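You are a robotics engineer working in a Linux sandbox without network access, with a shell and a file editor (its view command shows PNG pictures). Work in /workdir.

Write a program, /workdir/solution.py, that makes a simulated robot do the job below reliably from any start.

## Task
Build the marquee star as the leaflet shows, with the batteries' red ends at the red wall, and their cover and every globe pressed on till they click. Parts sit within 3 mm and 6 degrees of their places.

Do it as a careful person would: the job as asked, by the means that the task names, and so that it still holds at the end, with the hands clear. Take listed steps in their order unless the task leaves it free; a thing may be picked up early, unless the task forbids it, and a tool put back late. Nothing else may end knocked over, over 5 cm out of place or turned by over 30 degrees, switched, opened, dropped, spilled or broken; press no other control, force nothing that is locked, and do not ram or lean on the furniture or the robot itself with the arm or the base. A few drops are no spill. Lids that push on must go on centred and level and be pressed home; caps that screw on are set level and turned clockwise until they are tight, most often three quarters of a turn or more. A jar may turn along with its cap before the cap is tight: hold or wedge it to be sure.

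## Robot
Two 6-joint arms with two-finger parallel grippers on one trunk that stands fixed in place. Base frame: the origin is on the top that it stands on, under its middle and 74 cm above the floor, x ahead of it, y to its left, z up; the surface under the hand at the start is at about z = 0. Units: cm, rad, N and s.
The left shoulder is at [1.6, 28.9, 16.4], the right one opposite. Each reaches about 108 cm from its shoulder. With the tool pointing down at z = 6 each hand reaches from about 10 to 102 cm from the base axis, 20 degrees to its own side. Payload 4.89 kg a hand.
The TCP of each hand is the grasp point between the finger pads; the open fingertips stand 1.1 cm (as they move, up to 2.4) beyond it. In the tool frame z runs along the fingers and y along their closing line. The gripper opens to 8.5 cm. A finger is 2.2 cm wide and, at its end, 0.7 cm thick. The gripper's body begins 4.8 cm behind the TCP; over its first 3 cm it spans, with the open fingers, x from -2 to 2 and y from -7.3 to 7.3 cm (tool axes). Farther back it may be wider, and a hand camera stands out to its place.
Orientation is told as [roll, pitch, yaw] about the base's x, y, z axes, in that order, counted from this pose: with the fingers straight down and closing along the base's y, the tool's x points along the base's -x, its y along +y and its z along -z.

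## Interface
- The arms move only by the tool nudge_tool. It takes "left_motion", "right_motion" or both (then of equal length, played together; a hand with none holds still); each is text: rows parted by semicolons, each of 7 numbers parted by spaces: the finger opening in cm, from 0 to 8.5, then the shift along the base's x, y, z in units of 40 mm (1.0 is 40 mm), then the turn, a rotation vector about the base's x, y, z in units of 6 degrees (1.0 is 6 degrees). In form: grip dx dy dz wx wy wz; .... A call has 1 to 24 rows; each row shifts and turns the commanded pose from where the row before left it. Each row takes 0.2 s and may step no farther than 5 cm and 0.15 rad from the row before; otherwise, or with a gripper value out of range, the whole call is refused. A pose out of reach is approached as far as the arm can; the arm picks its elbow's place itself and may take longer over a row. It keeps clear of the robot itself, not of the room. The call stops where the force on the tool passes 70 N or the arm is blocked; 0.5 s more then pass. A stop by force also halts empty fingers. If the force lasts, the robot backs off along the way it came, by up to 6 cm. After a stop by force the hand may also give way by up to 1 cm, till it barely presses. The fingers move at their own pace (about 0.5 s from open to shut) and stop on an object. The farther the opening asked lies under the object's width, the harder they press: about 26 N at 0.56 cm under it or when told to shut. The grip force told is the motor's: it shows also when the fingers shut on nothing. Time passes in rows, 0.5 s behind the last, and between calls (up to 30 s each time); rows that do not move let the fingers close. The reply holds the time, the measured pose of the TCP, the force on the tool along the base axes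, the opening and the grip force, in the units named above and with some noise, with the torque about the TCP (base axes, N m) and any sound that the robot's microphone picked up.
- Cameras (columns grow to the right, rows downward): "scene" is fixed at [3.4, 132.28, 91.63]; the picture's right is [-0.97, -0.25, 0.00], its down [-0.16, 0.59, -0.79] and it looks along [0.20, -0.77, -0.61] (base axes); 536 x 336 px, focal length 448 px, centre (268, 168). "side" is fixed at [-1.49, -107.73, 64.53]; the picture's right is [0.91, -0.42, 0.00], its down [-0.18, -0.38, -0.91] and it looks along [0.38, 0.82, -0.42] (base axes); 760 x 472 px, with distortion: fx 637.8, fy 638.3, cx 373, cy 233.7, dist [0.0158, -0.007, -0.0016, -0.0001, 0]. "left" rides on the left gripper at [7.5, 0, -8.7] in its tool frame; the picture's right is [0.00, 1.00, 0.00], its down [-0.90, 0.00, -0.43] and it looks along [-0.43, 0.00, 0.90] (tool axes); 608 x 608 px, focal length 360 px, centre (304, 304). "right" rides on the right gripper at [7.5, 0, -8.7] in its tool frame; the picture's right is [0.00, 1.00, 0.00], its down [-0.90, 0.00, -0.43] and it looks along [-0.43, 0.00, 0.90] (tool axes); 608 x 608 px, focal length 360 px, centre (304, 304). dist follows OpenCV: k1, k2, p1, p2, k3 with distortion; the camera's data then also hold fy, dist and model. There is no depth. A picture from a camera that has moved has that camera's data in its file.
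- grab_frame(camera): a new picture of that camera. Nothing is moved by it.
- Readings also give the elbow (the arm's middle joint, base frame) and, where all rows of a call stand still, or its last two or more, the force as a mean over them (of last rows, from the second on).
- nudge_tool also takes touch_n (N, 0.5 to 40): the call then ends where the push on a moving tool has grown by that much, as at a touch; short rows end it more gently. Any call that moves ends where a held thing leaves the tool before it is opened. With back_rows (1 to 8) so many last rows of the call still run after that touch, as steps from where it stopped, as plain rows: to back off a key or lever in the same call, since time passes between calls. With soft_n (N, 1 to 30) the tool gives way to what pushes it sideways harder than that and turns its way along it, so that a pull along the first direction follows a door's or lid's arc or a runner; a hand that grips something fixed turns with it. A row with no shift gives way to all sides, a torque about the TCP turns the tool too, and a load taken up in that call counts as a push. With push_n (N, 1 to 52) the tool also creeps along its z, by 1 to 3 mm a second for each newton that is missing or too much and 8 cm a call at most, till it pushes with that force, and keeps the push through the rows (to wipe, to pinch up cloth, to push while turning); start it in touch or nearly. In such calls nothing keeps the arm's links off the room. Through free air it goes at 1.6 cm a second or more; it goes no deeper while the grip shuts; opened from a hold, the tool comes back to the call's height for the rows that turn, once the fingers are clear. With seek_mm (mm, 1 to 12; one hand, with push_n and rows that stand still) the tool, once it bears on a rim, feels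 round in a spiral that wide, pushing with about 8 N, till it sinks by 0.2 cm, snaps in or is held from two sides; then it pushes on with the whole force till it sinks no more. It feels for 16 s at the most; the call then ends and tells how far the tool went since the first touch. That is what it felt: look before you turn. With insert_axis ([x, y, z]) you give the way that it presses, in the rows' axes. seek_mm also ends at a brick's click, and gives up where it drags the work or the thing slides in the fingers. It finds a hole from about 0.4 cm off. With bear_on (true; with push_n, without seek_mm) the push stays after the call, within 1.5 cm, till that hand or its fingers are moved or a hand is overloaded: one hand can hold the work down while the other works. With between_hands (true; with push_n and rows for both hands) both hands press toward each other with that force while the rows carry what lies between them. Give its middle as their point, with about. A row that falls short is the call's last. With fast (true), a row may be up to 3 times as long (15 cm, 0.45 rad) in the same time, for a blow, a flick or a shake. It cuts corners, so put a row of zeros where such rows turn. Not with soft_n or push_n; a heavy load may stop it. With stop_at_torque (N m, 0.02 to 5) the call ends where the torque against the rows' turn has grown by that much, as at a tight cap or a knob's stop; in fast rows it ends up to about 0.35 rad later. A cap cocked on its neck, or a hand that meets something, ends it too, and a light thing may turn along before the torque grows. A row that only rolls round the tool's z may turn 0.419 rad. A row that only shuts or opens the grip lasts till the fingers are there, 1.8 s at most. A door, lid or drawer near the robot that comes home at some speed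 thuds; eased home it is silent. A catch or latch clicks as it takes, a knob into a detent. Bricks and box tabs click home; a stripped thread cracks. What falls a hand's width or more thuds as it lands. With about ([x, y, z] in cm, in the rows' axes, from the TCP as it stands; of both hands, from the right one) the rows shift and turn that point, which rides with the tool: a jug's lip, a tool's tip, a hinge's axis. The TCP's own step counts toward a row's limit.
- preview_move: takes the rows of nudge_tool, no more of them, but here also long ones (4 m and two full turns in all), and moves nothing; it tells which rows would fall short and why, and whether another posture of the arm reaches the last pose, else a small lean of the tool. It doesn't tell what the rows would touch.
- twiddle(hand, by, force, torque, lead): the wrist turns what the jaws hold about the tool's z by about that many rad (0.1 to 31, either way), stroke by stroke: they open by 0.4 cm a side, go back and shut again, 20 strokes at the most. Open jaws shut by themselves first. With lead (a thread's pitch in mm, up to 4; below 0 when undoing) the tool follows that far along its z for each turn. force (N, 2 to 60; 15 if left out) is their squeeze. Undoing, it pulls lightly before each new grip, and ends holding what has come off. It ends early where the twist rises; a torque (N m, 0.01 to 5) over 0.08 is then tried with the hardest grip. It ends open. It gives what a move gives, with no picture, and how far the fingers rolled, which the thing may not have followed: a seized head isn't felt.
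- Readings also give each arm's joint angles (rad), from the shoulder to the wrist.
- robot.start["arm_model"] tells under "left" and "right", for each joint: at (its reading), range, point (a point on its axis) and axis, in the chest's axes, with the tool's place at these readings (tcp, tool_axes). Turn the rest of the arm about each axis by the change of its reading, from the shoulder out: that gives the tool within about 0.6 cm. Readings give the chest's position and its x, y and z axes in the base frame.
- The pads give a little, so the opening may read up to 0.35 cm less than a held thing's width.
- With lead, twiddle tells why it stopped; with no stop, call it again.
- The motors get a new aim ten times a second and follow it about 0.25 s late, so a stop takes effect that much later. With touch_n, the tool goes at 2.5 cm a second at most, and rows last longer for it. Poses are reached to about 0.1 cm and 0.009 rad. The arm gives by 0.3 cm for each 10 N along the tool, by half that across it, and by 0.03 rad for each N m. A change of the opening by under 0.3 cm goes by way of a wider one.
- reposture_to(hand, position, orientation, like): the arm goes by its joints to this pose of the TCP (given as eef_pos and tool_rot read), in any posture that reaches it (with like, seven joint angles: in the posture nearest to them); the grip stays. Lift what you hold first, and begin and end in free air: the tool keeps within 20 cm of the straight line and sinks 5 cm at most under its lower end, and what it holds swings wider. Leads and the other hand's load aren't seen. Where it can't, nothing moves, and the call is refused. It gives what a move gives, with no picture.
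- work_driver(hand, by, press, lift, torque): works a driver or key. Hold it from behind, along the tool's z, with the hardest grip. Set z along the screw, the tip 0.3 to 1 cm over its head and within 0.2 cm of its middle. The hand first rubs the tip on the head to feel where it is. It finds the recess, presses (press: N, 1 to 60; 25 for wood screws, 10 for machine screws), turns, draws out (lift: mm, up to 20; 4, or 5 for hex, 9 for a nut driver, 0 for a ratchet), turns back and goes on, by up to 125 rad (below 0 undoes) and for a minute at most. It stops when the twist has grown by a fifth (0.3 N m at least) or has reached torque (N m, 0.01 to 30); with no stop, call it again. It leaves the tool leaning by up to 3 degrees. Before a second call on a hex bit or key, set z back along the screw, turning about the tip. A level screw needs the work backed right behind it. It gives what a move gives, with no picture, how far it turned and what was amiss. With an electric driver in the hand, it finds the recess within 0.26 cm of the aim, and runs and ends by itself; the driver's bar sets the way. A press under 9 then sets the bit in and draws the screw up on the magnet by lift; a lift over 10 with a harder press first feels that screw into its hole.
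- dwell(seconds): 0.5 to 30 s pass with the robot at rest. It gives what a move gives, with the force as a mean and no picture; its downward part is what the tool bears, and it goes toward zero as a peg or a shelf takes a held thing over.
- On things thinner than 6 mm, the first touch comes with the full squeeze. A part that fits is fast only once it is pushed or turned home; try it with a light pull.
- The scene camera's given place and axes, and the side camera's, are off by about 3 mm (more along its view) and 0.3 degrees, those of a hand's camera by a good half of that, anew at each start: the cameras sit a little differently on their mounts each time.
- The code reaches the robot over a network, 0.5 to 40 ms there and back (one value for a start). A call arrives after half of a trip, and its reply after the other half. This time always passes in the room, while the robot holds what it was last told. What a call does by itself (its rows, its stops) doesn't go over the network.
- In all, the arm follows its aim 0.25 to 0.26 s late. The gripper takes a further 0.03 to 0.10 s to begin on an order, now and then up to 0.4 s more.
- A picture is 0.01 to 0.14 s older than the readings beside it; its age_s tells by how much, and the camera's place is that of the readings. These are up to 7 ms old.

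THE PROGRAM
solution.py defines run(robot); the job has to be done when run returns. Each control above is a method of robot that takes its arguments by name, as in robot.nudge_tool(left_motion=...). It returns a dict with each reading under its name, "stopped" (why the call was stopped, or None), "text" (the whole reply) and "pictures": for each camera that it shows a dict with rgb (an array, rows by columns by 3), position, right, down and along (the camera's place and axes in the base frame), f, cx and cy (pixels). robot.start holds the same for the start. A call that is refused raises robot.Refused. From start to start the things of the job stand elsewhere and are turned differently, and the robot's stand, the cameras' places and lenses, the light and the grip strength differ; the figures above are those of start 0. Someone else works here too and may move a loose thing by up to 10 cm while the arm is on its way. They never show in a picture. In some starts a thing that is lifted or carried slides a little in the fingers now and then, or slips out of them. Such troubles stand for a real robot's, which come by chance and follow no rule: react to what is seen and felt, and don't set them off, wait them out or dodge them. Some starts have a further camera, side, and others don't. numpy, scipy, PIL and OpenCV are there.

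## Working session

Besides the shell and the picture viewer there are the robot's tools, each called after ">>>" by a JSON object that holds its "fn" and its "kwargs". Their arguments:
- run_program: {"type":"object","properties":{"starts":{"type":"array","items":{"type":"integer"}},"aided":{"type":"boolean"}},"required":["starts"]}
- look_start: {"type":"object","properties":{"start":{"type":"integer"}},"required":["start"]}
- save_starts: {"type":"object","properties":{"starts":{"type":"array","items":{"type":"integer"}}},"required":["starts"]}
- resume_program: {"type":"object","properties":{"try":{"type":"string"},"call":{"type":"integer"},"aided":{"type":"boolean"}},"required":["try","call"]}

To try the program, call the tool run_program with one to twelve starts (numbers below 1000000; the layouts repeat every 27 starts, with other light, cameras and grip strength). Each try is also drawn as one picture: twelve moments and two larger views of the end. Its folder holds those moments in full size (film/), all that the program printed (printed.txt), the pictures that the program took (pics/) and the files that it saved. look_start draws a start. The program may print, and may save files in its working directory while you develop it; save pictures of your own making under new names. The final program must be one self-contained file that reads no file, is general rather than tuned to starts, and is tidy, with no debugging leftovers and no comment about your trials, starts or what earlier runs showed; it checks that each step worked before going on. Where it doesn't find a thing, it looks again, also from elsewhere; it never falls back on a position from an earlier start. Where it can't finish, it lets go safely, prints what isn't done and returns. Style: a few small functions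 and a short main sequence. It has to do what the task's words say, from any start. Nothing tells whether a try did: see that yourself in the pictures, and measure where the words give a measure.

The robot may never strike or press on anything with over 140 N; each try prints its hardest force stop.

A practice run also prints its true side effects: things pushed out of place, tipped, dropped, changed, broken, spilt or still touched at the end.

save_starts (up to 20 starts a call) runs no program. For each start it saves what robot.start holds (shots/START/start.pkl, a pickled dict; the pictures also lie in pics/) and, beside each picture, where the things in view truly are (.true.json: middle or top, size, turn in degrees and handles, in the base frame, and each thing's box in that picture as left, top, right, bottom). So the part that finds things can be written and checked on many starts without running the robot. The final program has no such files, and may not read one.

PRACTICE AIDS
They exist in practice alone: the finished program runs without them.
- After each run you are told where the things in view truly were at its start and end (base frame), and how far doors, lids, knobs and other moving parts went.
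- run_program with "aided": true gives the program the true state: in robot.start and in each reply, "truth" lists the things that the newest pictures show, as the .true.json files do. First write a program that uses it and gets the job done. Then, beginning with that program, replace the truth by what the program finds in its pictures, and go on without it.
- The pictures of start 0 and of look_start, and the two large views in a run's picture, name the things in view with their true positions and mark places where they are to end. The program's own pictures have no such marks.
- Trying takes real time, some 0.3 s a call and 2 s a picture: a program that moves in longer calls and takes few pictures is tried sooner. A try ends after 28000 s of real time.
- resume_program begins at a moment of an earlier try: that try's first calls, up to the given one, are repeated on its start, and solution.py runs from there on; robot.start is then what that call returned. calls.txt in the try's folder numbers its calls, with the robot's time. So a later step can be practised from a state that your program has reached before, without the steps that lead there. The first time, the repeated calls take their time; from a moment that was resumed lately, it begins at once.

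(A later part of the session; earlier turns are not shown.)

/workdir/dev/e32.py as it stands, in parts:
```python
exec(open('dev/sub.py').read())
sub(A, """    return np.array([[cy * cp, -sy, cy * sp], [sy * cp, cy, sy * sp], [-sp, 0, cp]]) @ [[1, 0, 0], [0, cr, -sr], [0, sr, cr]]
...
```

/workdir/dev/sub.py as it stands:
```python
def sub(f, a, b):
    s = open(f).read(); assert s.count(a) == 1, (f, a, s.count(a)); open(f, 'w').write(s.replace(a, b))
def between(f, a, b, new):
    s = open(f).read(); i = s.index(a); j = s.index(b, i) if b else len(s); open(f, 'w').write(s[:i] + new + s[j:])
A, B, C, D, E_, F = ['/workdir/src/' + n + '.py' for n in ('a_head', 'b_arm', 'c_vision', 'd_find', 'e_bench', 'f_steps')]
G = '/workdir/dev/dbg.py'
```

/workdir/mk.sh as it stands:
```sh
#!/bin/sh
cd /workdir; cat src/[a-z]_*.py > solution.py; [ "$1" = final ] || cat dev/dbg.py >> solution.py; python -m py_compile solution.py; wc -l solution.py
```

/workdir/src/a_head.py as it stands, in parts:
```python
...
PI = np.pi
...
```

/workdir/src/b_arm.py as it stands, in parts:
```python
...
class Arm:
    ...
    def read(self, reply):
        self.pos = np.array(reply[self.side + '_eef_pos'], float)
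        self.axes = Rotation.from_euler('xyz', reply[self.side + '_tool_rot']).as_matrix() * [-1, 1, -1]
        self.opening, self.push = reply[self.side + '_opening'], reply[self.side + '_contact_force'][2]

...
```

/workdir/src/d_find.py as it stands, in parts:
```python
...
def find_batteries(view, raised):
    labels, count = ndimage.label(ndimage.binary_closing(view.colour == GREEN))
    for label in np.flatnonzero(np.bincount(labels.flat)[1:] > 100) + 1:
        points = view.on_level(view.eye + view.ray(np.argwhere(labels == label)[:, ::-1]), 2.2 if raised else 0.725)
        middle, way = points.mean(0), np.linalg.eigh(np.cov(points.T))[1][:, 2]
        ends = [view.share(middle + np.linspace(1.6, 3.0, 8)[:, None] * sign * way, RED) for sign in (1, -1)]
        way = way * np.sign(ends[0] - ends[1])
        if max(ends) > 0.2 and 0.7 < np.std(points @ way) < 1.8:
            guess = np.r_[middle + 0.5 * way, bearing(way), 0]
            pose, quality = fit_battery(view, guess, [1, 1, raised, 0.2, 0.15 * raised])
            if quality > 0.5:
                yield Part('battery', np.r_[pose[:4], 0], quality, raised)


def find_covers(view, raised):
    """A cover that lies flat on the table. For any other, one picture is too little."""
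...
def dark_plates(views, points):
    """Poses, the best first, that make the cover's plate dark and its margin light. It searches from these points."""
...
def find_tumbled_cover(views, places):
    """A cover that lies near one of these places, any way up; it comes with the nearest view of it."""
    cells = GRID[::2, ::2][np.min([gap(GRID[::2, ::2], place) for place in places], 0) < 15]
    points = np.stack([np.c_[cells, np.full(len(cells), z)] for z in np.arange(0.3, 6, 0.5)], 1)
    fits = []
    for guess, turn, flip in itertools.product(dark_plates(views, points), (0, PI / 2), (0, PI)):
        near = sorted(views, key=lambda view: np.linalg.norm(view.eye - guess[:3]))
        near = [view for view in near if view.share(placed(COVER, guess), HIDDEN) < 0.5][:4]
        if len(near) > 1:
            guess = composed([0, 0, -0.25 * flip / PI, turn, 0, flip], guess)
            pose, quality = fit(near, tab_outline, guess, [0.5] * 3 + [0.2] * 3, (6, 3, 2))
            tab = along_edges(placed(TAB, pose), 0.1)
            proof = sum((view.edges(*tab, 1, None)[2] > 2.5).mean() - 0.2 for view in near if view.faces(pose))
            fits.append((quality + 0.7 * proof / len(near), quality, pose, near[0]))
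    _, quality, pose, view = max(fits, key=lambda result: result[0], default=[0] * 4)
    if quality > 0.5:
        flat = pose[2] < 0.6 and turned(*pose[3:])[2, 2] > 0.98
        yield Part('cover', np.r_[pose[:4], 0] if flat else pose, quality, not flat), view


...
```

```bash
cd /workdir && ls runs | tail -12; ls runs/0{39,40}*/tum_*.pkl | wc -l; time python dev/t_tum2.py runs/0{39,40}*/tum_*.pkl; grep -E "TROUBLE|tumbled|CYCLE|choose" runs/040_start305/trace.txt | tail -22; echo; grep -E "TROUBLE|tumbled|CYCLE|choose" runs/040_start307/trace.txt | tail -22
```

```text
036_start808080
036_start999001
037_start310558
038_start20481
039_start300
039_start301
039_start302
039_start303
040_start304
040_start305
040_start306
040_start307
93
039_start300/tum_0252.pkl 15 [34.6, 6.6, 5.1] 0 err 0.15 tilt +1 q0.84  8.5s
039_start300/tum_0264.pkl 3 [34.6, 6.6, 5.1] 0 err 0.12 tilt +1 q0.87  2.9s
039_start300/tum_0299.pkl 3 [34.0, 6.8, 5.2] 2 err 0.09 tilt +0 q0.83  3.6s
039_start300/tum_0311.pkl 3 [34.0, 6.8, 5.2] 2 err 0.09 tilt -1 q0.81  3.0s
039_start300/tum_0345.pkl 3 [32.4, 17.4, 3.3] 57 err 0.15 tilt +0 q0.76  3.6s
039_start300/tum_0357.pkl 3 [32.4, 17.4, 3.3] 57 err 0.12 tilt +0 q0.72  3.6s
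039_start300/tum_0409.pkl 15 [32.4, 17.4, 3.3] 57 err 0.14 tilt +0 q0.76  7.3s
039_start300/tum_0421.pkl 3 [32.4, 17.4, 3.3] 57 err 0.14 tilt +0 q0.73  3.9s
039_start300/tum_0473.pkl 15 [32.4, 17.4, 3.3] 57 err 0.16 tilt +0 q0.76  8.5s
039_start300/tum_0485.pkl 3 [32.4, 17.4, 3.3] 57 err 0.13 tilt +1 q0.74  3.8s
039_start300/tum_0520.pkl 3 [37.3, 15.8, 3.0] 1 err 0.04 tilt -1 q0.78  3.2s
039_start300/tum_0532.pkl 3 [37.3, 15.8, 3.0] 1 err 0.02 tilt -1 q0.79  3.6s
039_start300/tum_0566.pkl 3 [34.1, 8.3, 5.2] 2 err 0.14 tilt +1 q0.80  3.9s
039_start300/tum_0578.pkl 3 [34.1, 8.3, 5.2] 2 err 0.11 tilt +0 q0.80  3.5s
039_start300/tum_0639.pkl 15 [21.8, 20.6, 0.5] 0 err 0.11 tilt +0 q0.84  8.2s
039_start300/tum_0677.pkl 3 [35.9, 14.3, 3.0] 1 err 0.12 tilt -0 q0.81  3.8s
039_start300/tum_0689.pkl 3 [35.9, 14.3, 3.0] 1 err 0.13 tilt -0 q0.81  3.3s
039_start300/tum_0725.pkl 3 [39.7, 19.6, 2.1] 152 err 0.11 tilt -2 q0.80  3.2s
039_start300/tum_0777.pkl 15 [39.7, 19.6, 2.1] 152 err 0.11 tilt -2 q0.68  8.0s
039_start300/tum_0829.pkl 15 [39.7, 19.6, 2.1] 152 err 0.12 tilt -2 q0.71  7.5s
039_start301/tum_0242.pkl 15 [33.9, 5.4, 3.0] 1 err 0.09 tilt -1 q0.82  8.8s
039_start301/tum_0254.pkl 3 [33.9, 5.4, 3.0] 1 err 0.10 tilt -0 q0.83  3.4s
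039_start301/tum_0289.pkl 3 [49.1, -0.2, 0.5] 180 NONE 1.2s
039_start301/tum_0353.pkl 15 [49.1, -0.2, 0.5] 180 err 0.16 tilt -3 q0.96  8.0s
039_start301/tum_0365.pkl 3 [49.1, -0.2, 0.5] 180 err 0.09 tilt -1 q0.85  3.1s
039_start301/tum_0401.pkl 3 [37.6, 6.6, 3.0] 38 err 0.14 tilt +1 q0.71  3.4s
039_start301/tum_0413.pkl 3 [37.6, 6.6, 3.0] 38 err 0.15 tilt +1 q0.69  3.4s
039_start301/tum_0449.pkl 3 [37.6, 12.4, 1.1] 180 err 0.05 tilt -1 q0.61  3.7s
039_start301/tum_0501.pkl 15 [37.6, 12.4, 1.1] 180 err 0.04 tilt -1 q0.61  9.2s
039_start301/tum_0553.pkl 15 [37.6, 12.4, 1.1] 180 err 0.06 tilt -1 q0.62  8.9s
039_start302/tum_0201.pkl 15 [18.8, -34.7, 0.5] 0 NONE 7.5s
039_start302/tum_0280.pkl 15 [50.3, -9.5, 0.5] 180 err 0.17 tilt -3 q0.97  8.6s
039_start302/tum_0294.pkl 3 [50.3, -9.5, 0.5] 180 err 0.09 tilt -0 q0.96  3.5s
039_start302/tum_0333.pkl 3 [36.5, 4.5, 3.0] 0 err 0.10 tilt +1 q0.84  3.5s
039_start302/tum_0345.pkl 3 [36.5, 4.5, 3.0] 0 err 0.10 tilt +1 q0.85  3.6s
039_start302/tum_0381.pkl 3 [32.0, 7.3, 2.5] 135 err 0.06 tilt -1 q0.88  3.4s
039_start302/tum_0433.pkl 15 [32.0, 7.3, 2.5] 135 err 0.07 tilt -1 q0.88  8.2s
039_start302/tum_0485.pkl 15 [32.0, 7.3, 2.5] 135 err 0.07 tilt -1 q0.88  7.9s
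039_start303/tum_0209.pkl 15 [22.2, 15.2, 3.0] 0 err 0.07 tilt +1 q0.78  8.5s
039_start303/tum_0220.pkl 3 [22.2, 15.2, 3.0] 0 err 0.07 tilt +1 q0.77  3.6s
039_start303/tum_0257.pkl 3 [18.7, 10.4, 1.9] 151 err 0.05 tilt -1 q0.85  3.6s
039_start303/tum_0309.pkl 15 [18.7, 10.4, 1.9] 151 err 0.10 tilt -1 q0.87  8.2s
039_start303/tum_0361.pkl 15 [18.7, 10.4, 1.9] 151 err 0.08 tilt -1 q0.85  7.8s
040_start304/tum_0237.pkl 3 [36.4, 6.2, 3.1] 59 err 0.13 tilt +2 q0.63  3.3s
040_start304/tum_0249.pkl 3 [36.4, 6.2, 3.1] 59 err 0.12 tilt +1 q0.63  3.3s
040_start304/tum_0285.pkl 3 [41.0, 1.7, 3.2] 48 err 0.12 tilt +1 q0.66  3.4s
040_start304/tum_0297.pkl 3 [41.0, 1.7, 3.2] 48 err 0.16 tilt +1 q0.69  3.6s
040_start304/tum_0333.pkl 3 [40.7, -2.5, 1.1] 161 err 0.22 tilt +3 q0.91  2.8s
040_start304/tum_0345.pkl 3 [40.7, -2.5, 1.1] 161 err 0.16 tilt -3 q0.90  3.8s
040_start304/tum_0380.pkl 3 [38.7, 1.7, 3.1] 51 err 0.13 tilt +1 q0.68  3.7s
040_start304/tum_0392.pkl 3 [38.7, 1.7, 3.1] 51 err 0.15 tilt +1 q0.71  3.7s
040_start304/tum_0430.pkl 3 [41.1, 1.4, 3.2] 51 err 0.06 tilt +1 q0.71  3.8s
040_start304/tum_0442.pkl 3 [41.1, 1.4, 3.2] 51 err 0.05 tilt +2 q0.84  3.2s
040_start304/tum_0478.pkl 3 [40.1, 3.9, 5.1] 0 err 0.11 tilt +1 q0.81  3.4s
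040_start304/tum_0490.pkl 3 [40.1, 3.9, 5.1] 0 err 0.08 tilt +1 q0.75  3.4s
040_start305/tum_0169.pkl 3 [37.7, 13.8, 3.3] 55 err 0.09 tilt +0 q0.70  3.8s
040_start305/tum_0181.pkl 3 [37.7, 13.8, 3.3] 55 err 0.09 tilt +1 q0.73  3.2s
040_start305/tum_0217.pkl 3 [31.9, 13.4, 3.4] 59 err 0.05 tilt +1 q0.76  3.5s
040_start305/tum_0229.pkl 3 [31.9, 13.4, 3.4] 59 err 0.05 tilt +1 q0.74  3.9s
040_start305/tum_0265.pkl 3 [30.6, 15.2, 3.3] 57 err 0.12 tilt +1 q0.76  3.6s
040_start305/tum_0277.pkl 3 [30.6, 15.2, 3.3] 57 err 0.13 tilt +1 q0.76  3.6s
040_start305/tum_0314.pkl 3 [37.0, 10.5, 2.6] 63 NONE 4.0s
040_start305/tum_0366.pkl 15 [37.0, 10.5, 2.6] 63 NONE 8.3s
040_start305/tum_0418.pkl 15 [37.0, 10.5, 2.6] 63 NONE 8.9s
040_start306/tum_0183.pkl 15 [18.3, -18.7, 0.5] 0 err 0.12 tilt +0 q0.94  8.1s
040_start306/tum_0206.pkl 3 [30.0, 11.2, 5.2] 2 err 0.12 tilt +1 q0.77  3.3s
040_start306/tum_0218.pkl 3 [30.0, 11.2, 5.2] 2 err 0.11 tilt -0 q0.72  3.3s
040_start306/tum_0279.pkl 15 [41.3, -7.9, 0.5] 0 err 0.12 tilt +0 q0.93  8.2s
040_start306/tum_0318.pkl 3 [32.9, 10.9, 5.2] 4 err 0.08 tilt -2 q0.77  3.3s
040_start306/tum_0330.pkl 3 [32.9, 10.9, 5.2] 4 err 0.09 tilt -0 q0.70  3.4s
040_start306/tum_0390.pkl 15 [55.4, -26.8, 0.5] 0 err 0.11 tilt +0 q0.96  7.6s
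040_start306/tum_0415.pkl 3 [28.8, 15.5, 4.3] 35 err 0.14 tilt +1 q0.73  3.4s
040_start306/tum_0427.pkl 3 [28.8, 15.5, 4.3] 35 err 0.16 tilt +1 q0.70  3.7s
040_start306/tum_0465.pkl 3 [31.3, 9.5, 5.2] 3 err 0.12 tilt +1 q0.83  3.4s
040_start306/tum_0477.pkl 3 [31.3, 9.5, 5.2] 3 err 0.16 tilt -0 q0.73  3.4s
040_start306/tum_0514.pkl 3 [32.9, 12.9, 2.6] 32 err 0.14 tilt +1 q0.76  3.2s
040_start306/tum_0526.pkl 3 [32.9, 12.9, 2.6] 32 err 0.12 tilt +2 q0.72  3.3s
040_start306/tum_0564.pkl 3 [29.2, 18.6, 3.0] 0 err 0.10 tilt +0 q0.71  2.7s
040_start306/tum_0576.pkl 3 [29.2, 18.6, 3.0] 0 err 0.09 tilt +1 q0.74  2.8s
040_start306/tum_0639.pkl 15 [56.8, -27.1, 0.5] 0 err 0.15 tilt +0 q0.97  6.4s
040_start307/tum_0219.pkl 3 [30.5, -11.5, 2.3] 25 err 0.10 tilt +1 q0.72  2.7s
040_start307/tum_0231.pkl 3 [30.5, -11.5, 2.3] 25 err 0.14 tilt +1 q0.72  2.9s
040_start307/tum_0269.pkl 3 [25.3, -7.7, 2.7] 35 err 0.08 tilt +1 q0.84  2.5s
040_start307/tum_0281.pkl 3 [25.3, -7.7, 2.7] 35 err 0.09 tilt +1 q0.86  2.5s
040_start307/tum_0318.pkl 3 [34.6, -11.2, 5.2] 2 err 0.08 tilt +2 q0.81  2.7s
040_start307/tum_0330.pkl 3 [34.6, -11.2, 5.2] 2 err 0.03 tilt +1 q0.82  2.7s
040_start307/tum_0365.pkl 3 [24.5, -10.6, 4.6] 26 err 0.09 tilt +1 q0.82  2.7s
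040_start307/tum_0377.pkl 3 [24.5, -10.6, 4.6] 26 err 0.10 tilt +2 q0.84  2.8s
040_start307/tum_0412.pkl 3 [23.4, -17.1, 0.5] 180 NONE 3.2s
040_start307/tum_0476.pkl 15 [23.4, -17.1, 0.5] 180 NONE 7.1s
040_start307/tum_0540.pkl 15 [23.4, -17.1, 0.5] 180 err 14.16 tilt -90 q0.53 BAD 7.0s
040_start307/tum_0552.pkl 3 [23.4, -17.1, 0.5] 180 NONE 3.4s
040_start307/tum_0576.pkl 3 [23.4, -17.1, 0.5] 180 NONE 1.0s
 217  362   tumbled 3 [(array([  31.8,   13.1,    3.3, -110.2,  -60.1,   -0.6]), 'tilt 60', 'q0.76')] TRUE [31.9, 13.4, 3.4] y70.0 t59
 218  362   choose grip a cover cost 0.37 [31.43 12.01  7.3  69.27  0.05  0.3 ] clear 0.76 [  31.83   13.14    3.25 -110.2   -60.05   -0.61] q0.76 RELAY lean [-45.   0.] w5.20 rest 1.0
 229  390   tumbled 3 [(array([  31.8,   13.2,    3.3, -110.9,  -59.9,    0.4]), 'tilt 60', 'q0.74')] TRUE [31.9, 13.4, 3.4] y70.0 t59
 230  390   choose grip a cover cost 0.45 [32.45 14.87  5.53 69.39 23.87 -0.23] clear 0.57 [  31.82   13.16    3.3  -110.88  -59.86    0.41] q0.74 RELAY lean [-36.   0.] w1.17 rest 0.3
 237  413   choose put the cover down cost 0.64 [ 57.99 -10.     2.95  -0.   -36.     0.  ] clear 0.60 [ 59.   -10.     0.25   0.     0.  ] q1.00 RELAY lean [-36.   0.] w1.17 rest 0.3
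 244  430   choose grip a cover cost 0.11 [ 59.   -10.     2.75   0.     0.     0.  ] clear 3.95 [ 59.   -10.     0.25   0.     0.  ] q1.00 ready
 247  434   choose grip a cover cost 0.03 [58.99 -9.98  2.71 -0.19  0.    0.  ] clear 3.92 [58.99 -9.98  0.21 -0.19  0.  ] q1.00 ready
 253  447 CYCLE 3 [-0.63 -7.2 ]
 265  466   tumbled 3 [(array([  30.3,   15.1,    3.3, -170.2,  -58. ,   -1.1]), 'tilt 58', 'q0.76')] TRUE [30.6, 15.2, 3.3] y10.0 t57
 266  466   choose grip a cover cost 0.45 [32.06 15.38  5.55  9.1  21.98  0.62] clear 0.87 [  30.33   15.13    3.26 -170.22  -57.98   -1.08] q0.76 RELAY lean [-36.   0.] w1.17 rest 0.3
 277  493   tumbled 3 [(array([  30.3,   15.1,    3.3, -170.1,  -58. ,   -0.3]), 'tilt 58', 'q0.76')] TRUE [30.6, 15.2, 3.3] y10.0 t57
 278  493   choose grip a cover cost 0.45 [32.06 15.42  5.57  9.66 21.98  0.19] clear 0.86 [  30.33   15.14    3.28 -170.13  -57.98   -0.34] q0.76 RELAY lean [-36.   0.] w1.17 rest 0.3
 286  518   choose put the cover down cost 0.66 [ 58.32 -10.75   2.95  48.   -36.     0.  ] clear 1.82 [ 59.   -10.     0.25  48.     0.  ] q1.00 RELAY lean [-36.   0.] w1.17 rest 0.3
 293  534   choose grip a cover cost 0.13 [ 59.   -10.     2.75  48.     0.     0.  ] clear 4.12 [ 59.   -10.     0.25  48.     0.  ] q1.00 ready
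 296  538   choose grip a cover cost 0.05 [ 58.99 -10.06   2.75  47.62   0.     0.  ] clear 4.19 [ 58.99 -10.06   0.26  47.62   0.  ] q1.00 ready
 302  551 CYCLE 4 [ 3.79 -6.43]
 314  571   tumbled 3 [] TRUE [37.0, 10.5, 2.6] y77.0 t63
 314  571 TROUBLE there is no way to grip a cover  2: the arm would meet the robot's body; shor  11: the arm would meet the robot's body; sho
 366  669   tumbled 15 [] TRUE [37.0, 10.5, 2.6] y77.0 t63
 366  669 TROUBLE there is no way to grip a cover  2: the arm would meet the robot's body; shor  11: the arm would meet the robot's body; sho
 418  782   tumbled 15 [] TRUE [37.0, 10.5, 2.6] y77.0 t63
 418  782 TROUBLE there is no way to grip a cover  2: the arm would meet the robot's body; shor  11: the arm would meet the robot's body; sho

 385  691   choose put the cover down cost 0.49 [ 18.81  15.43   2.9   72.   -24.     0.  ] clear 1.21 [19.   16.    0.25 72.    0.  ] q1.00 RELAY lean [-24.   0.] w3.40 rest 0.3
 391  704   choose grip a cover cost 0.07 [19.   16.    2.75 72.    0.    0.  ] clear 5.17 [19.   16.    0.25 72.    0.  ] q1.00 ready
 394  706   choose grip a cover cost 0.15 [ 19.09  15.97   2.78 -19.01   0.     0.  ] clear 3.87 [ 19.09  15.97   0.28 160.99   0.  ] q1.00 ready
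 400  722 CYCLE 5 [-4.42 -6.3 ]
 412  743   tumbled 3 [] TRUE [23.4, -17.1, 0.5] y0.0 t180
 413  743   choose grip a cover cost 1.49 [ 22.99 -17.32   2.93  -0.08   0.     0.  ] clear 0.50 [ 22.99 -17.32   0.43  -0.08   0.  ] q0.89 ready
 417  757   choose grip a cover cost 1.26 [ 23.5  -17.03   3.47  -0.04   0.     0.  ] clear 0.41 [ 23.5  -17.03   0.98  -0.04   0.  ] q1.00 ready
 423  769 TROUBLE the fingers missed the cover
 476  859   tumbled 15 [] TRUE [23.4, -17.1, 0.5] y0.0 t180
 477  859   choose grip a cover cost 2.90 [ 22.91 -17.34   2.75   0.02   0.     0.  ] clear 0.53 [ 22.91 -17.34   0.25   0.02   0.  ] q0.90 ready
 481  885   choose grip a cover cost 2.85 [ 23.51 -17.04   3.48  -0.16   0.     0.  ] clear 0.42 [ 23.51 -17.04   0.98  -0.16   0.  ] q0.95 ready
 487  897 TROUBLE the fingers missed the cover
 540  988   tumbled 15 [(array([ 29.6,  -4.4,   2.1, -93.2,   0.1,  90.5]), 'tilt 90', 'q0.52')] TRUE [23.4, -17.1, 0.5] y0.0 t180
 541  988   choose grip a cover cost 0.77 [29.57 -6.47  6.06 86.8  -4.4  -0.47] clear 1.37 [ 29.6   -4.36   2.12 -93.24   0.12  90.47] q0.52 RELAY lean [-0. 45.] w0.25 rest 2.2
 552 1022   tumbled 3 [(array([  29.7,   -4.5,    1.5, -118.8,  -83.2,  114.3]), 'tilt 93', 'q0.56')] TRUE [23.4, -17.1, 0.5] y0.0 t180
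 553 1022   choose grip a cover cost 0.73 [29.71 -2.77  5.59 85.43 -0.44 -2.78] clear 0.91 [  29.65   -4.53    1.48 -118.75  -83.24  114.31] q0.56 RELAY lean [-0. 45.] w0.25 rest 2.4
 559 1041   choose put the cover down cost 0.48 [22.41 15.34  5.24 48.   -0.   45.  ] clear 1.98 [19.   16.    2.44 48.    0.  ] q1.00 RELAY lean [-0. 45.] w0.25 rest 2.4
 565 1056   choose grip a cover cost 0.16 [19.   16.    4.93 48.    0.    0.  ] clear 6.86 [19.   16.    2.44 48.    0.  ] q1.00 ready
 576 1075   tumbled 3 [] TRUE [23.4, -17.1, 0.5] y0.0 t180
 577 1075   choose grip a cover cost 4.30 [ 22.94 -17.36   2.63  90.05   0.     0.  ] clear 0.62 [ 22.94 -17.36   0.23   0.05   0.  ] q0.93 RELAY lean [0. 0.] w3.40 rest 0.3
 580 1082   choose grip a cover cost 3.82 [ 23.44 -17.29   3.55  89.86 -15.     0.  ] clear 1.07 [ 23.44 -16.94   0.94  -0.14   0.  ] q0.96 RELAY lean [-15.   0.] w3.40 rest 0.3
 585 1094 TROUBLE the fingers missed the cover
real	8m18.855s
user	8m10.552s
sys	0m8.287s
```

```bash
cd /workdir && python - <<'EOF'
exec(open('dev/sub.py').read())
sub(D, """    fits = []
    for guess, turn, flip in itertools.product(dark_plates(views, points), (0, PI / 2), (0, PI)):
""", """    level = [np.r_[part.pose, 0] for view in views for part in find_covers(view, False)]
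    fits = []
    for guess, turn, flip in itertools.product([*dark_plates(views, points), *level], (0, PI / 2), (0, PI)):
""")
sub(D, """    if quality > 0.5:
        flat =""", """    if quality > 0.58:
        flat =""")
EOF
cat dev/rv.py | head -20; ./mk.sh final; time python dev/t_tum2.py runs/040_start307/tum_0{412,476,540,576}.pkl runs/039_start302/tum_0201.pkl runs/039_start301/tum_0289.pkl
```

```text
# views from run folders
import glob, json, re, sys, os
exec(''.join(open(f).read() for f in sorted(glob.glob('/workdir/src/[a-z]_*.py'))))
np.set_printoptions(suppress=True, precision=2, linewidth=200)
def pic(f):
    p = json.load(open(f[:-4] + '.json')); p['rgb'] = cv2.imread(f)[:, :, ::-1]; return p
def mount_of(d):
    for l in open(d + '/trace.txt'):
        m = re.search(r'rim [5-9]\d* .*q\S+ \[(.*)\]', l) or re.search(r'rim 1\d .*q\S+ \[(.*)\]', l)
        if m: return np.array(m.group(1).split(), float) / [1, 1, 1, 57, 57, 57]
    return np.zeros(6)
def surveys(d):
    """lists of picture files: 3-4 left ones at survey height, then the right ones at that height"""
    out, cur = [], None
    for f in sorted(glob.glob(d + '/pics/*_left.png') + glob.glob(d + '/pics/*_right.png'), key=lambda f: int(os.path.basename(f).split('_')[0])):
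        if '/000_' in f: continue
        high = json.load(open(f[:-4] + '.json'))['position'][2] > 33
        if high and 'left' in os.path.basename(f) and (cur is None or 'right' in os.path.basename(cur[-1])): cur = []; out.append(cur)
        if high and cur is not None: cur.append(f)
        if not high: cur = None
1305 solution.py
040_start307/tum_0412.pkl 3 [23.4, -17.1, 0.5] 180 NONE 4.3s
040_start307/tum_0476.pkl 15 [23.4, -17.1, 0.5] 180 err 0.15 tilt -4 q0.92  12.5s
040_start307/tum_0540.pkl 15 [23.4, -17.1, 0.5] 180 err 0.15 tilt -4 q0.90  12.4s
040_start307/tum_0576.pkl 3 [23.4, -17.1, 0.5] 180 NONE 1.7s
039_start302/tum_0201.pkl 15 [18.8, -34.7, 0.5] 0 err 0.11 tilt +0 q0.95  10.9s
039_start301/tum_0289.pkl 3 [49.1, -0.2, 0.5] 180 NONE 1.8s
real	0m50.630s
user	0m49.977s
sys	0m0.913s
```

```bash
cd /workdir && ./mk.sh && rm -rf dev/src_041 && cp -r src dev/src_041
```

```text
1368 solution.py
```

>>> {"fn": "run_program", "kwargs": {"starts": [405,406,407,408,409,410,411,412,413,414,415,416]}}

```text
start 405: the program ran to its end; ended at 819 s after 585 calls; force stops 0; side effects: none; picture: runs/041_start405/film.png
truly, at the start (base frame, cm): marquee star middle [31.8, 16.0, 2.4], turned -95.0 degrees; star face middle [38.6, 56.2, 0.9], turned -85.0 degrees; green battery middle [23.9, -26.6, 0.7], turned -60.0 degrees; green battery middle [47.3, -20.2, 0.7], turned -78.0 degrees; battery cover middle [10.3, -16.7, 0.5], turned 11.0 degrees; pink globe middle [31.8, -6.7, 2.2], turned -86.0 degrees; white globe middle [32.1, -11.5, 2.2], turned -86.0 degrees; pink globe middle [27.3, -20.2, 1.2], turned -164.0 degrees; white globe middle [32.4, -16.3, 2.2], turned -86.0 degrees; pink globe middle [45.7, -4.3, 1.6], turned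 -50.0 degrees; white globe middle [33.0, -25.9, 2.2], turned -86.0 degrees; pink globe middle [45.9, -12.5, 1.6], turned -93.0 degrees; white globe middle [38.2, -20.7, 2.2], turned -86.0 degrees; pink globe middle [43.7, -31.2, 1.6], turned 151.0 degrees; white globe middle [37.9, -15.9, 2.2], turned -86.0 degrees; star leaflet middle [64.0, 2.3, 13.3], turned -80.0 degrees
truly, at the end (base frame, cm): marquee star middle [31.5, 16.1, 2.4], turned -95.0 degrees; star face middle [30.3, 14.9, 4.5], turned -167.0 degrees; green battery middle [31.4, 16.1, 1.7], turned -95.0 degrees; green battery middle [28.7, 16.3, 1.7], turned -95.0 degrees; battery cover middle [30.0, 16.2, 3.0], turned 85.0 degrees; pink globe middle [40.3, 15.3, 5.6], turned -61.0 degrees; white globe middle [28.9, 21.3, 5.6], turned -77.0 degrees; pink globe middle [32.3, 6.2, 5.6], turned -109.0 degrees; white globe middle [24.8, 16.7, 5.6], turned -61.0 degrees; pink globe middle [34.1, 25.7, 5.6], turned -22.0 degrees; white globe middle [34.5, 18.9, 5.6], turned -31.0 degrees; pink globe middle [22.3, 23.0, 5.6], turned -37.0 degrees; white globe middle [33.9, 12.8, 5.6], turned -48.0 degrees; pink globe middle [21.2, 10.9, 5.6], turned -152.0 degrees; white globe middle [28.0, 11.4, 5.6], turned -77.0 degrees
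The star is built.

start 406: the program ran to its end; ended at 756 s after 542 calls; force stops 0; side effects: none; picture: runs/041_start406/film.png
truly, at the start (base frame, cm): marquee star middle [38.1, 13.2, 2.4], turned -90.0 degrees; star face middle [30.3, 51.6, 0.9], turned 117.0 degrees; green battery middle [17.5, 10.8, 0.7], turned -73.0 degrees; green battery middle [19.2, 1.5, 0.7], turned -168.0 degrees; battery cover middle [10.8, -8.5, 0.5], turned -98.0 degrees; pink globe middle [31.4, -10.7, 2.2], turned -85.0 degrees; white globe middle [31.8, -15.5, 2.2], turned -85.0 degrees; pink globe middle [32.6, -25.0, 2.2], turned -85.0 degrees; white globe middle [32.2, -20.3, 2.2], turned -85.0 degrees; pink globe middle [46.5, -6.1, 1.6], turned 33.0 degrees; white globe middle [33.6, -32.8, 1.6], turned 137.0 degrees; pink globe middle [46.8, -11.2, 1.6], turned 52.0 degrees; white globe middle [55.9, -17.9, 1.6], turned 31.0 degrees; pink globe middle [51.4, -32.7, 1.6], turned 97.0 degrees; white globe middle [48.1, -18.0, 1.6], turned -158.0 degrees; star leaflet middle [64.7, 10.6, 13.3], turned -89.0 degrees
truly, at the end (base frame, cm): marquee star middle [38.0, 13.0, 2.4], turned -90.0 degrees; star face middle [35.4, 13.8, 4.5], turned 54.0 degrees; pink globe middle [46.9, 13.1, 5.6], turned -70.0 degrees; white globe middle [31.4, 13.0, 5.6], turned -99.0 degrees; pink globe middle [28.3, 6.9, 5.6], turned -56.0 degrees; white globe middle [35.0, 8.1, 5.6], turned -98.0 degrees; pink globe middle [39.7, 22.9, 5.6], turned 33.0 degrees; white globe middle [40.7, 16.1, 5.6], turned -146.0 degrees; pink globe middle [28.2, 19.0, 5.6], turned 102.0 degrees; white globe middle [40.8, 10.0, 5.6], turned 61.0 degrees; pink globe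 middle [39.8, 3.3, 5.6], turned 143.0 degrees; white globe middle [34.9, 18.0, 5.6], turned -126.0 degrees
The star is built.

start 407: the program ran to its end; ended at 1074 s after 706 calls; force stops 0; side effects: none; picture: runs/041_start407/film.png
truly, at the start (base frame, cm): marquee star middle [36.3, 4.0, 2.4], turned 176.0 degrees; star face middle [32.3, 44.3, 0.9], turned 29.0 degrees; green battery middle [12.3, -27.2, 0.7], turned -139.0 degrees; green battery middle [5.4, -9.3, 0.7], turned 60.0 degrees; battery cover middle [22.8, -29.0, 0.5], turned -92.0 degrees; pink globe middle [28.8, -16.7, 1.6], turned 166.0 degrees; white globe middle [32.9, -21.9, 2.2], turned -90.0 degrees; pink globe middle [29.7, -33.4, 1.6], turned -95.0 degrees; white globe middle [32.9, -26.7, 2.2], turned -90.0 degrees; pink globe middle [38.5, -11.9, 1.2], turned -5.0 degrees; white globe middle [34.4, -44.3, 1.6], turned -147.0 degrees; pink globe middle [48.8, -18.7, 1.6], turned 43.0 degrees; white globe middle [38.4, -31.5, 2.2], turned -90.0 degrees; pink globe middle [38.4, -36.3, 2.2], turned -90.0 degrees; white globe middle [46.2, -31.1, 1.6], turned 157.0 degrees; star leaflet middle [64.7, 12.4, 13.3], turned -94.0 degrees
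truly, at the end (base frame, cm): marquee star middle [36.5, 4.4, 2.4], turned 177.0 degrees; star face middle [37.3, 6.9, 4.5], turned -39.0 degrees; green battery middle [36.6, 7.2, 1.7], turned 177.0 degrees; battery cover middle [36.5, 5.9, 3.0], turned 177.0 degrees; pink globe middle [46.1, 2.2, 5.6], turned 177.0 degrees; white globe middle [41.6, 7.2, 5.6], turned -95.0 degrees; pink globe middle [36.0, -4.4, 5.6], turned -38.0 degrees; white globe middle [36.8, 11.1, 5.6], turned -48.0 degrees; pink globe middle [26.6, 3.2, 5.6], turned -3.0 degrees; white globe middle [39.4, 1.5, 5.6], turned -74.0 degrees; pink globe middle [43.0, 13.9, 5.6], turned 70.0 degrees; white globe middle [33.3, 1.8, 5.6], turned -3.0 degrees; pink globe middle [31.0, 14.5, 5.6], turned -17.0 degrees; white globe middle [31.7, 7.7, 5.6], turned -146.0 degrees; globe holder middle [35.6, -26.7, 0.6], turned -90.0 degrees
Fitting a battery: the fingers missed the battery.
The star is built.

start 408: the program ran to its end; ended at 811 s after 598 calls; force stops 0; side effects: none; picture: runs/041_start408/film.png
truly, at the start (base frame, cm): marquee star middle [39.0, 14.5, 2.4], turned -93.0 degrees; star face middle [29.0, 50.6, 0.9], turned -1.0 degrees; green battery middle [23.0, -29.8, 0.7], turned -161.0 degrees; green battery middle [11.3, 16.0, 0.7], turned 105.0 degrees; battery cover middle [14.1, -8.2, 0.5], turned -1.0 degrees; pink globe middle [31.2, -6.6, 2.2], turned -87.0 degrees; white globe middle [31.5, -11.4, 2.2], turned -87.0 degrees; pink globe middle [32.1, -21.0, 2.2], turned -87.0 degrees; white globe middle [31.8, -16.2, 2.2], turned -87.0 degrees; pink globe middle [44.7, -6.0, 1.6], turned -19.0 degrees; white globe middle [34.4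, -37.8, 1.6], turned -146.0 degrees; pink globe middle [37.0, -11.1, 2.2], turned -87.0 degrees; white globe middle [37.5, -20.7, 2.2], turned -87.0 degrees; pink globe middle [50.6, -14.5, 1.6], turned -43.0 degrees; white globe middle [45.6, -18.4, 1.6], turned -67.0 degrees; star leaflet middle [67.2, 15.4, 13.3], turned -88.0 degrees
truly, at the end (base frame, cm): marquee star middle [38.7, 14.3, 2.4], turned -93.0 degrees; star face middle [37.6, 15.7, 4.5], turned -21.0 degrees; green battery middle [38.6, 14.3, 1.7], turned -93.0 degrees; pink globe middle [47.5, 13.8, 5.6], turned -75.0 degrees; white globe middle [35.9, 19.4, 5.6], turned -76.0 degrees; pink globe middle [39.8, 4.4, 5.6], turned -61.0 degrees; white globe middle [32.0, 14.7, 5.6], turned -76.0 degrees; pink globe middle [28.5, 8.8, 5.6], turned 11.0 degrees; white globe middle [41.6, 17.2, 5.6], turned -91.0 degrees; pink globe middle [41.0, 24.0, 5.6], turned -59.0 degrees; white globe middle [35.3, 9.6, 5.6], turned -61.0 degrees; pink globe middle [29.2, 20.9, 5.6], turned -1.0 degrees; white globe middle [41.2, 11.1, 5.6], turned -39.0 degrees
The star is built.

start 409: the program ran to its end; ended at 976 s after 800 calls; force stops 0; side effects: none; picture: runs/041_start409/film.png
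truly, at the start (base frame, cm): marquee star middle [37.1, 6.4, 2.4], turned -91.0 degrees; star face middle [33.1, 39.5, 0.9], turned 90.0 degrees; green battery middle [7.7, -11.2, 0.7], turned -6.0 degrees; green battery middle [15.6, -32.2, 0.7], turned -21.0 degrees; battery cover middle [23.8, -27.8, 0.5], turned -76.0 degrees; pink globe middle [32.1, -14.7, 2.2], turned -90.0 degrees; white globe middle [32.0, -19.5, 2.2], turned -90.0 degrees; pink globe middle [32.0, -29.1, 2.2], turned -90.0 degrees; white globe middle [32.0, -24.3, 2.2], turned -90.0 degrees; pink globe middle [37.6, -14.7, 2.2], turned -90.0 degrees; white globe middle [29.3, -40.2, 1.6], turned -23.0 degrees; pink globe middle [53.9, -11.7, 1.6], turned 166.0 degrees; white globe middle [52.5, -20.8, 1.6], turned 78.0 degrees; pink globe middle [50.2, -41.1, 1.6], turned 169.0 degrees; white globe middle [58.4, -21.7, 1.6], turned -14.0 degrees; star leaflet middle [68.7, 8.4, 13.3], turned -90.0 degrees
truly, at the end (base frame, cm): marquee star middle [36.7, 6.3, 2.4], turned -91.0 degrees; star face middle [34.1, 7.2, 4.5], turned 53.0 degrees; green battery middle [36.6, 6.3, 1.7], turned -91.0 degrees; battery cover middle [35.2, 6.3, 3.0], turned -91.0 degrees; pink globe middle [45.5, 6.1, 5.6], turned -75.0 degrees; white globe middle [33.7, 11.3, 5.6], turned -92.0 degrees; pink globe middle [26.8, 0.4, 5.6], turned -46.0 degrees; white globe middle [39.5, 9.3, 5.6], turned -91.0 degrees; pink globe middle [27.0, 12.5, 5.6], turned -46.0 degrees; white globe middle [39.4, 3.2, 5.6], turned 55.0 degrees; pink globe middle [38.6, 16.1, 5.6], turned -164.0 degrees; white globe middle [30.0, 6.4, 5.6], turned 108.0 degrees; pink globe middle [38.2, -3.5, 5.6], turned -146.0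 degrees; white globe middle [33.5, 1.4, 5.6], turned 29.0 degrees; globe holder middle [34.8, -24.3, 0.6], turned -90.0 degrees
Fitting a battery: the fingers missed the battery.
The star is built.

start 410: the program ran to its end; ended at 871 s after 624 calls; force stops 0; side effects: none; picture: runs/041_start410/film.png
truly, at the start (base frame, cm): marquee star middle [39.6, 4.7, 2.4], turned -88.0 degrees; star face middle [29.0, 38.4, 0.9], turned -101.0 degrees; green battery middle [6.9, -7.2, 0.7], turned -9.0 degrees; green battery middle [20.8, 12.9, 0.7], turned -72.0 degrees; battery cover middle [12.6, -27.0, 0.5], turned 65.0 degrees; pink globe middle [16.8, -11.4, 1.6], turned 158.0 degrees; white globe middle [32.8, -21.9, 2.2], turned -90.0 degrees; pink globe middle [29.7, -34.1, 1.6], turned 116.0 degrees; white globe middle [32.8, -26.7, 2.2], turned -90.0 degrees; pink globe middle [50.9, -14.2, 1.6], turned 16.0 degrees; white globe middle [24.9, -39.1, 1.6], turned -35.0 degrees; pink globe middle [44.4, -15.3, 1.6], turned 132.0 degrees; white globe middle [58.4, -29.2, 1.6], turned -14.0 degrees; pink globe middle [39.3, -45.6, 1.6], turned -21.0 degrees; white globe middle [44.1, -26.6, 1.6], turned -101.0 degrees; star leaflet middle [66.1, -0.3, 13.3], turned -89.0 degrees
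truly, at the end (base frame, cm): marquee star middle [39.2, 4.7, 2.4], turned -88.0 degrees; star face middle [38.2, 3.4, 4.5], turned -160.0 degrees; green battery middle [39.1, 4.7, 1.7], turned -88.0 degrees; battery cover middle [37.8, 4.7, 3.0], turned 92.0 degrees; pink globe middle [29.2, 10.4, 5.6], turned 160.0 degrees; white globe middle [36.0, 9.6, 5.6], turned -88.0 degrees; pink globe middle [29.6, -1.7, 5.6], turned 179.0 degrees; white globe middle [32.6, 4.5, 5.6], turned -43.0 degrees; pink globe middle [48.1, 5.0, 5.6], turned 33.0 degrees; white globe middle [42.1, 1.7, 5.6], turned 15.0 degrees; pink globe middle [40.6, 14.6, 5.6], turned 163.0 degrees; white globe middle [36.3, -0.3, 5.6], turned 33.0 degrees; pink globe middle [41.3, -5.0, 5.6], turned 42.0 degrees; white globe middle [41.9, 7.9, 5.6], turned -56.0 degrees; globe holder middle [35.6, -26.7, 0.6], turned -90.0 degrees
The star is built.

start 411: the program ran to its end; ended at 863 s after 690 calls; force stops 0; side effects: none; picture: runs/041_start411/film.png
truly, at the start (base frame, cm): marquee star middle [25.0, 14.3, 2.4], turned -89.0 degrees; star face middle [35.7, 49.9, 0.9], turned 22.0 degrees; green battery middle [9.9, -28.0, 0.7], turned 19.0 degrees; green battery middle [42.0, -15.3, 0.7], turned 108.0 degrees; battery cover middle [0.9, -15.4, 0.5], turned 26.0 degrees; pink globe middle [27.8, -7.1, 2.2], turned -90.0 degrees; white globe middle [27.8, -11.9, 2.2], turned -90.0 degrees; pink globe middle [27.8, -21.5, 2.2], turned -90.0 degrees; white globe middle [17.8, -17.3, 1.6], turned 72.0 degrees; pink globe middle [41.8, -6.3, 1.6], turned 169.0 degrees; white globe middle [19.0, -27.7, 1.6], turned -117.0 degrees; pink globe middle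 [33.3, -11.9, 2.2], turned -90.0 degrees; white globe middle [33.3, -21.5, 2.2], turned -90.0 degrees; pink globe middle [26.7, -31.5, 1.6], turned 102.0 degrees; white globe middle [33.3, -16.7, 2.2], turned -90.0 degrees; star leaflet middle [58.6, 5.9, 13.3], turned -84.0 degrees
truly, at the end (base frame, cm): marquee star middle [24.7, 14.5, 2.4], turned -89.0 degrees; star face middle [23.6, 15.7, 4.5], turned -17.0 degrees; green battery middle [21.9, 14.4, 1.7], turned -89.0 degrees; battery cover middle [23.3, 14.5, 3.0], turned 91.0 degrees; pink globe middle [33.6, 14.7, 5.6], turned -89.0 degrees; white globe middle [21.6, 19.4, 5.6], turned -74.0 degrees; pink globe middle [14.8, 20.3, 5.6], turned -29.0 degrees; white globe middle [18.1, 14.3, 5.6], turned 103.0 degrees; pink globe middle [15.1, 8.2, 5.6], turned -160.0 degrees; white globe middle [27.5, 11.5, 5.6], turned -89.0 degrees; pink globe middle [26.3, 24.3, 5.6], turned -59.0 degrees; white globe middle [27.4, 17.6, 5.6], turned -74.0 degrees; pink globe middle [26.6, 4.7, 5.6], turned 161.0 degrees; white globe middle [21.8, 9.5, 5.6], turned -74.0 degrees
The star is built.

start 412: the program ran to its end; ended at 948 s after 655 calls; force stops 0; side effects: none; picture: runs/041_start412/film.png
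truly, at the start (base frame, cm): marquee star middle [37.9, 14.0, 2.4], turned 7.0 degrees; star face middle [37.0, 52.7, 0.9], turned 5.0 degrees; green battery middle [8.8, -16.0, 0.7], turned -124.0 degrees; green battery middle [12.7, 10.0, 0.7], turned -84.0 degrees; battery cover middle [21.7, -25.7, 0.5], turned -151.0 degrees; pink globe middle [25.9, -5.0, 2.2], turned -53.0 degrees; white globe middle [19.7, -16.6, 1.6], turned -161.0 degrees; pink globe middle [35.3, -21.3, 2.2], turned -84.0 degrees; white globe middle [34.9, -16.6, 2.2], turned -84.0 degrees; pink globe middle [39.4, -6.5, 2.2], turned -84.0 degrees; white globe middle [31.7, -38.5, 1.6], turned -37.0 degrees; pink globe middle [43.4, -11.0, 1.6], turned 61.0 degrees; white globe middle [40.8, -20.8, 2.2], turned -84.0 degrees; pink globe middle [50.7, -25.2, 1.6], turned -134.0 degrees; white globe middle [40.3, -16.0, 2.2], turned -84.0 degrees; star leaflet middle [67.5, 18.8, 13.3], turned -85.0 degrees
truly, at the end (base frame, cm): marquee star middle [37.9, 13.6, 2.4], turned 8.0 degrees; star face middle [39.3, 12.7, 4.5], turned -64.0 degrees; battery cover middle [38.1, 12.1, 3.0], turned -172.0 degrees; pink globe middle [36.7, 22.3, 5.6], turned -46.0 degrees; white globe middle [40.5, 16.7, 5.6], turned -142.0 degrees; pink globe middle [33.2, 3.0, 5.6], turned -64.0 degrees; white globe middle [33.4, 9.8, 5.6], turned -91.0 degrees; pink globe middle [28.0, 13.9, 5.6], turned -61.0 degrees; white globe middle [34.5, 15.9, 5.6], turned 44.0 degrees; pink globe middle [45.2, 4.7, 5.6], turned 69.0 degrees; white globe middle [43.2, 11.2, 5.6], turned -65.0 degrees; pink globe middle [47.4, 16.6, 5.6], turned -98.0 degrees; white globe middle [38.8, 7.0, 5.6], turned -106.0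 degrees
Fitting a battery: the fingers missed the battery.
The star is built.

start 413: the program ran to its end; ended at 830 s after 590 calls; force stops 0; side effects: none; picture: runs/041_start413/film.png
truly, at the start (base frame, cm): marquee star middle [32.4, 21.3, 2.4], turned -94.0 degrees; star face middle [30.8, 60.5, 0.9], turned -59.0 degrees; green battery middle [8.0, 13.9, 0.7], turned 109.0 degrees; green battery middle [6.5, -12.8, 0.7], turned -119.0 degrees; battery cover middle [12.1, -21.1, 0.5], turned -3.0 degrees; pink globe middle [27.8, -2.1, 2.2], turned -90.0 degrees; white globe middle [27.8, -6.9, 2.2], turned -90.0 degrees; pink globe middle [27.8, -16.5, 2.2], turned -90.0 degrees; white globe middle [27.8, -11.7, 2.2], turned -90.0 degrees; pink globe middle [40.2, -3.2, 1.6], turned 18.0 degrees; white globe middle [32.1, -32.1, 1.6], turned -79.0 degrees; pink globe middle [33.3, -6.9, 2.2], turned -90.0 degrees; white globe middle [33.3, -16.5, 2.2], turned -90.0 degrees; pink globe middle [47.0, -15.9, 1.6], turned -33.0 degrees; white globe middle [47.9, -8.6, 1.6], turned 156.0 degrees; star leaflet middle [60.8, 22.7, 13.3], turned -91.0 degrees
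truly, at the end (base frame, cm): marquee star middle [32.4, 21.3, 2.4], turned -94.0 degrees; star face middle [32.2, 21.3, 4.5], turned -94.0 degrees; green battery middle [29.6, 21.5, 1.7], turned -93.0 degrees; green battery middle [32.3, 21.3, 1.7], turned -94.0 degrees; battery cover middle [30.9, 21.4, 3.0], turned 86.0 degrees; pink globe middle [41.2, 20.7, 5.6], turned -79.0 degrees; white globe middle [29.7, 26.5, 5.6], turned -79.0 degrees; pink globe middle [23.0, 28.1, 5.6], turned -70.0 degrees; white globe middle [25.7, 21.8, 5.6], turned -79.0 degrees; pink globe middle [33.4, 11.4, 5.6], turned 43.0 degrees; white globe middle [35.3, 24.2, 5.6], turned -10.0 degrees; pink globe middle [34.8, 31.0, 5.6], turned -64.0 degrees; white globe middle [34.9, 18.1, 5.6], turned -49.0 degrees; pink globe middle [22.2, 16.0, 5.6], turned 9.0 degrees; white globe middle [29.0, 16.6, 5.6], turned -178.0 degrees
The star is built.

start 414: the program ran to its end; ended at 754 s after 543 calls; force stops 0; side effects: none; picture: runs/041_start414/film.png
truly, at the start (base frame, cm): marquee star middle [31.0, 19.3, 2.4], turned -81.0 degrees; star face middle [32.9, 56.5, 0.9], turned 16.0 degrees; green battery middle [44.6, -14.4, 0.7], turned -136.0 degrees; green battery middle [10.4, 19.7, 0.7], turned -124.0 degrees; battery cover middle [13.3, -13.7, 0.5], turned 21.0 degrees; pink globe middle [26.5, -1.7, 2.2], turned -91.0 degrees; white globe middle [26.4, -6.5, 2.2], turned -91.0 degrees; pink globe middle [26.3, -16.1, 2.2], turned -91.0 degrees; white globe middle [26.3, -11.3, 2.2], turned -91.0 degrees; pink globe middle [37.8, -1.2, 1.6], turned -49.0 degrees; white globe middle [25.2, -27.6, 1.6], turned 131.0 degrees; pink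 globe middle [44.3, -5.8, 1.6], turned -12.0 degrees; white globe middle [31.8, -16.2, 2.2], turned -91.0 degrees; pink globe middle [45.7, -23.4, 1.6], turned 178.0 degrees; white globe middle [31.8, -11.4, 2.2], turned -91.0 degrees; star leaflet middle [61.0, 6.3, 13.3], turned -85.0 degrees
truly, at the end (base frame, cm): marquee star middle [30.8, 19.2, 2.4], turned -81.0 degrees; star face middle [29.5, 20.4, 4.5], turned -9.0 degrees; green battery middle [30.7, 19.2, 1.7], turned -80.0 degrees; pink globe middle [39.5, 20.6, 5.6], turned -81.0 degrees; white globe middle [27.0, 23.6, 5.6], turned -81.0 degrees; pink globe middle [22.1, 11.7, 5.6], turned -67.0 degrees; white globe middle [24.2, 18.1, 5.6], turned -80.0 degrees; pink globe middle [20.1, 23.6, 5.6], turned -8.0 degrees; white globe middle [33.0, 22.7, 5.6], turned -144.0 degrees; pink globe middle [30.9, 29.1, 5.6], turned 8.0 degrees; white globe middle [34.0, 16.6, 5.6], turned -67.0 degrees; pink globe middle [34.0, 9.8, 5.6], turned -128.0 degrees; white globe middle [28.5, 13.8, 5.6], turned -81.0 degrees
The star is built.

start 415: the program ran to its end; ended at 1047 s after 837 calls; force stops 0; side effects: none; picture: runs/041_start415/film.png
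truly, at the start (base frame, cm): marquee star middle [31.3, -5.1, 2.4], turned -94.0 degrees; star face middle [35.2, 29.4, 0.9], turned 15.0 degrees; green battery middle [15.3, -49.1, 0.7], turned -122.0 degrees; green battery middle [4.0, -27.0, 0.7], turned -16.0 degrees; battery cover middle [21.9, -39.5, 0.5], turned -180.0 degrees; pink globe middle [29.7, -23.8, 1.2], turned -148.0 degrees; white globe middle [32.9, -31.9, 2.2], turned -90.0 degrees; pink globe middle [32.8, -41.5, 2.2], turned -90.0 degrees; white globe middle [28.2, -41.4, 1.6], turned -126.0 degrees; pink globe middle [45.5, -26.8, 1.6], turned 157.0 degrees; white globe middle [34.4, -51.5, 1.2], turned -42.0 degrees; pink globe middle [38.4, -31.9, 2.2], turned -90.0 degrees; white globe middle [54.1, -45.1, 1.6], turned -14.0 degrees; pink globe middle [26.4, -47.2, 1.6], turned 164.0 degrees; white globe middle [42.7, -39.3, 1.6], turned 135.0 degrees; star leaflet middle [63.8, -16.7, 13.3], turned -106.0 degrees
truly, at the end (base frame, cm): marquee star middle [30.9, -5.1, 2.4], turned -93.0 degrees; star face middle [30.8, -5.1, 4.5], turned -93.0 degrees; green battery middle [30.8, -5.1, 1.7], turned -93.0 degrees; green battery middle [28.1, -5.0, 1.7], turned -93.0 degrees; battery cover middle [29.5, -5.0, 3.0], turned -93.0 degrees; pink globe middle [32.1, -15.0, 5.6], turned 101.0 degrees; white globe middle [28.2, 0.0, 5.6], turned -48.0 degrees; pink globe middle [33.2, 4.6, 5.6], turned -19.0 degrees; white globe middle [27.6, -9.9, 5.6], turned -66.0 degrees; pink globe middle [21.5, 1.5, 5.6], turned -142.0 degrees; white globe middle [33.5, -8.3, 5.6], turned -16.0 degrees; pink globe middle [39.7, -5.6, 5.6], turned -79.0 degrees; white globe middle [24.3, -4.7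, 5.6], turned 42.0 degrees; pink globe middle [20.8, -10.6, 5.6], turned -84.0 degrees; white globe middle [33.8, -2.2, 5.6], turned -168.0 degrees; globe holder middle [35.6, -36.7, 0.6], turned -90.0 degrees
The star is built.

start 416: the program ran to its end; ended at 923 s after 625 calls; force stops 0; side effects: none; picture: runs/041_start416/film.png
truly, at the start (base frame, cm): marquee star middle [32.7, 22.7, 2.4], turned -97.0 degrees; star face middle [38.5, 58.0, 0.9], turned -70.0 degrees; green battery middle [8.2, 14.8, 0.7], turned -61.0 degrees; green battery middle [41.8, -25.2, 0.7], turned 56.0 degrees; battery cover middle [18.7, -12.0, 0.5], turned 30.0 degrees; pink globe middle [27.8, -2.1, 2.2], turned -90.0 degrees; white globe middle [27.8, -6.9, 2.2], turned -90.0 degrees; pink globe middle [27.8, -16.5, 2.2], turned -90.0 degrees; white globe middle [27.8, -11.7, 2.2], turned -90.0 degrees; pink globe middle [39.1, 0.9, 1.6], turned -52.0 degrees; white globe middle [17.1, -25.2, 1.6], turned 5.0 degrees; pink globe middle [45.8, -4.9, 1.6], turned 87.0 degrees; white globe middle [33.3, -16.5, 2.2], turned -90.0 degrees; pink globe middle [42.9, -11.2, 1.6], turned 0.0 degrees; white globe middle [48.3, -12.8, 1.6], turned 14.0 degrees; star leaflet middle [62.6, 13.9, 13.3], turned -92.0 degrees
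truly, at the end (base frame, cm): marquee star middle [32.5, 22.7, 2.4], turned -97.0 degrees; star face middle [32.3, 22.7, 4.5], turned -97.0 degrees; green battery middle [32.3, 22.7, 1.7], turned -97.0 degrees; battery cover middle [31.0, 22.9, 3.0], turned 83.0 degrees; pink globe middle [41.2, 21.6, 5.6], turned -82.0 degrees; white globe middle [30.0, 28.0, 5.6], turned -67.0 degrees; pink globe middle [22.0, 17.9, 5.6], turned -52.0 degrees; white globe middle [25.8, 23.5, 5.6], turned -67.0 degrees; pink globe middle [23.5, 29.9, 5.6], turned -29.0 degrees; white globe middle [34.8, 19.4, 5.6], turned 36.0 degrees; pink globe middle [35.4, 32.2, 5.6], turned 109.0 degrees; white globe middle [35.6, 25.4, 5.6], turned -52.0 degrees; pink globe middle [33.0, 12.8, 5.6], turned 23.0 degrees; white globe middle [28.8, 18.2, 5.6], turned 52.0 degrees
Fitting a cover: the fingers missed the cover.
The star is built.
```

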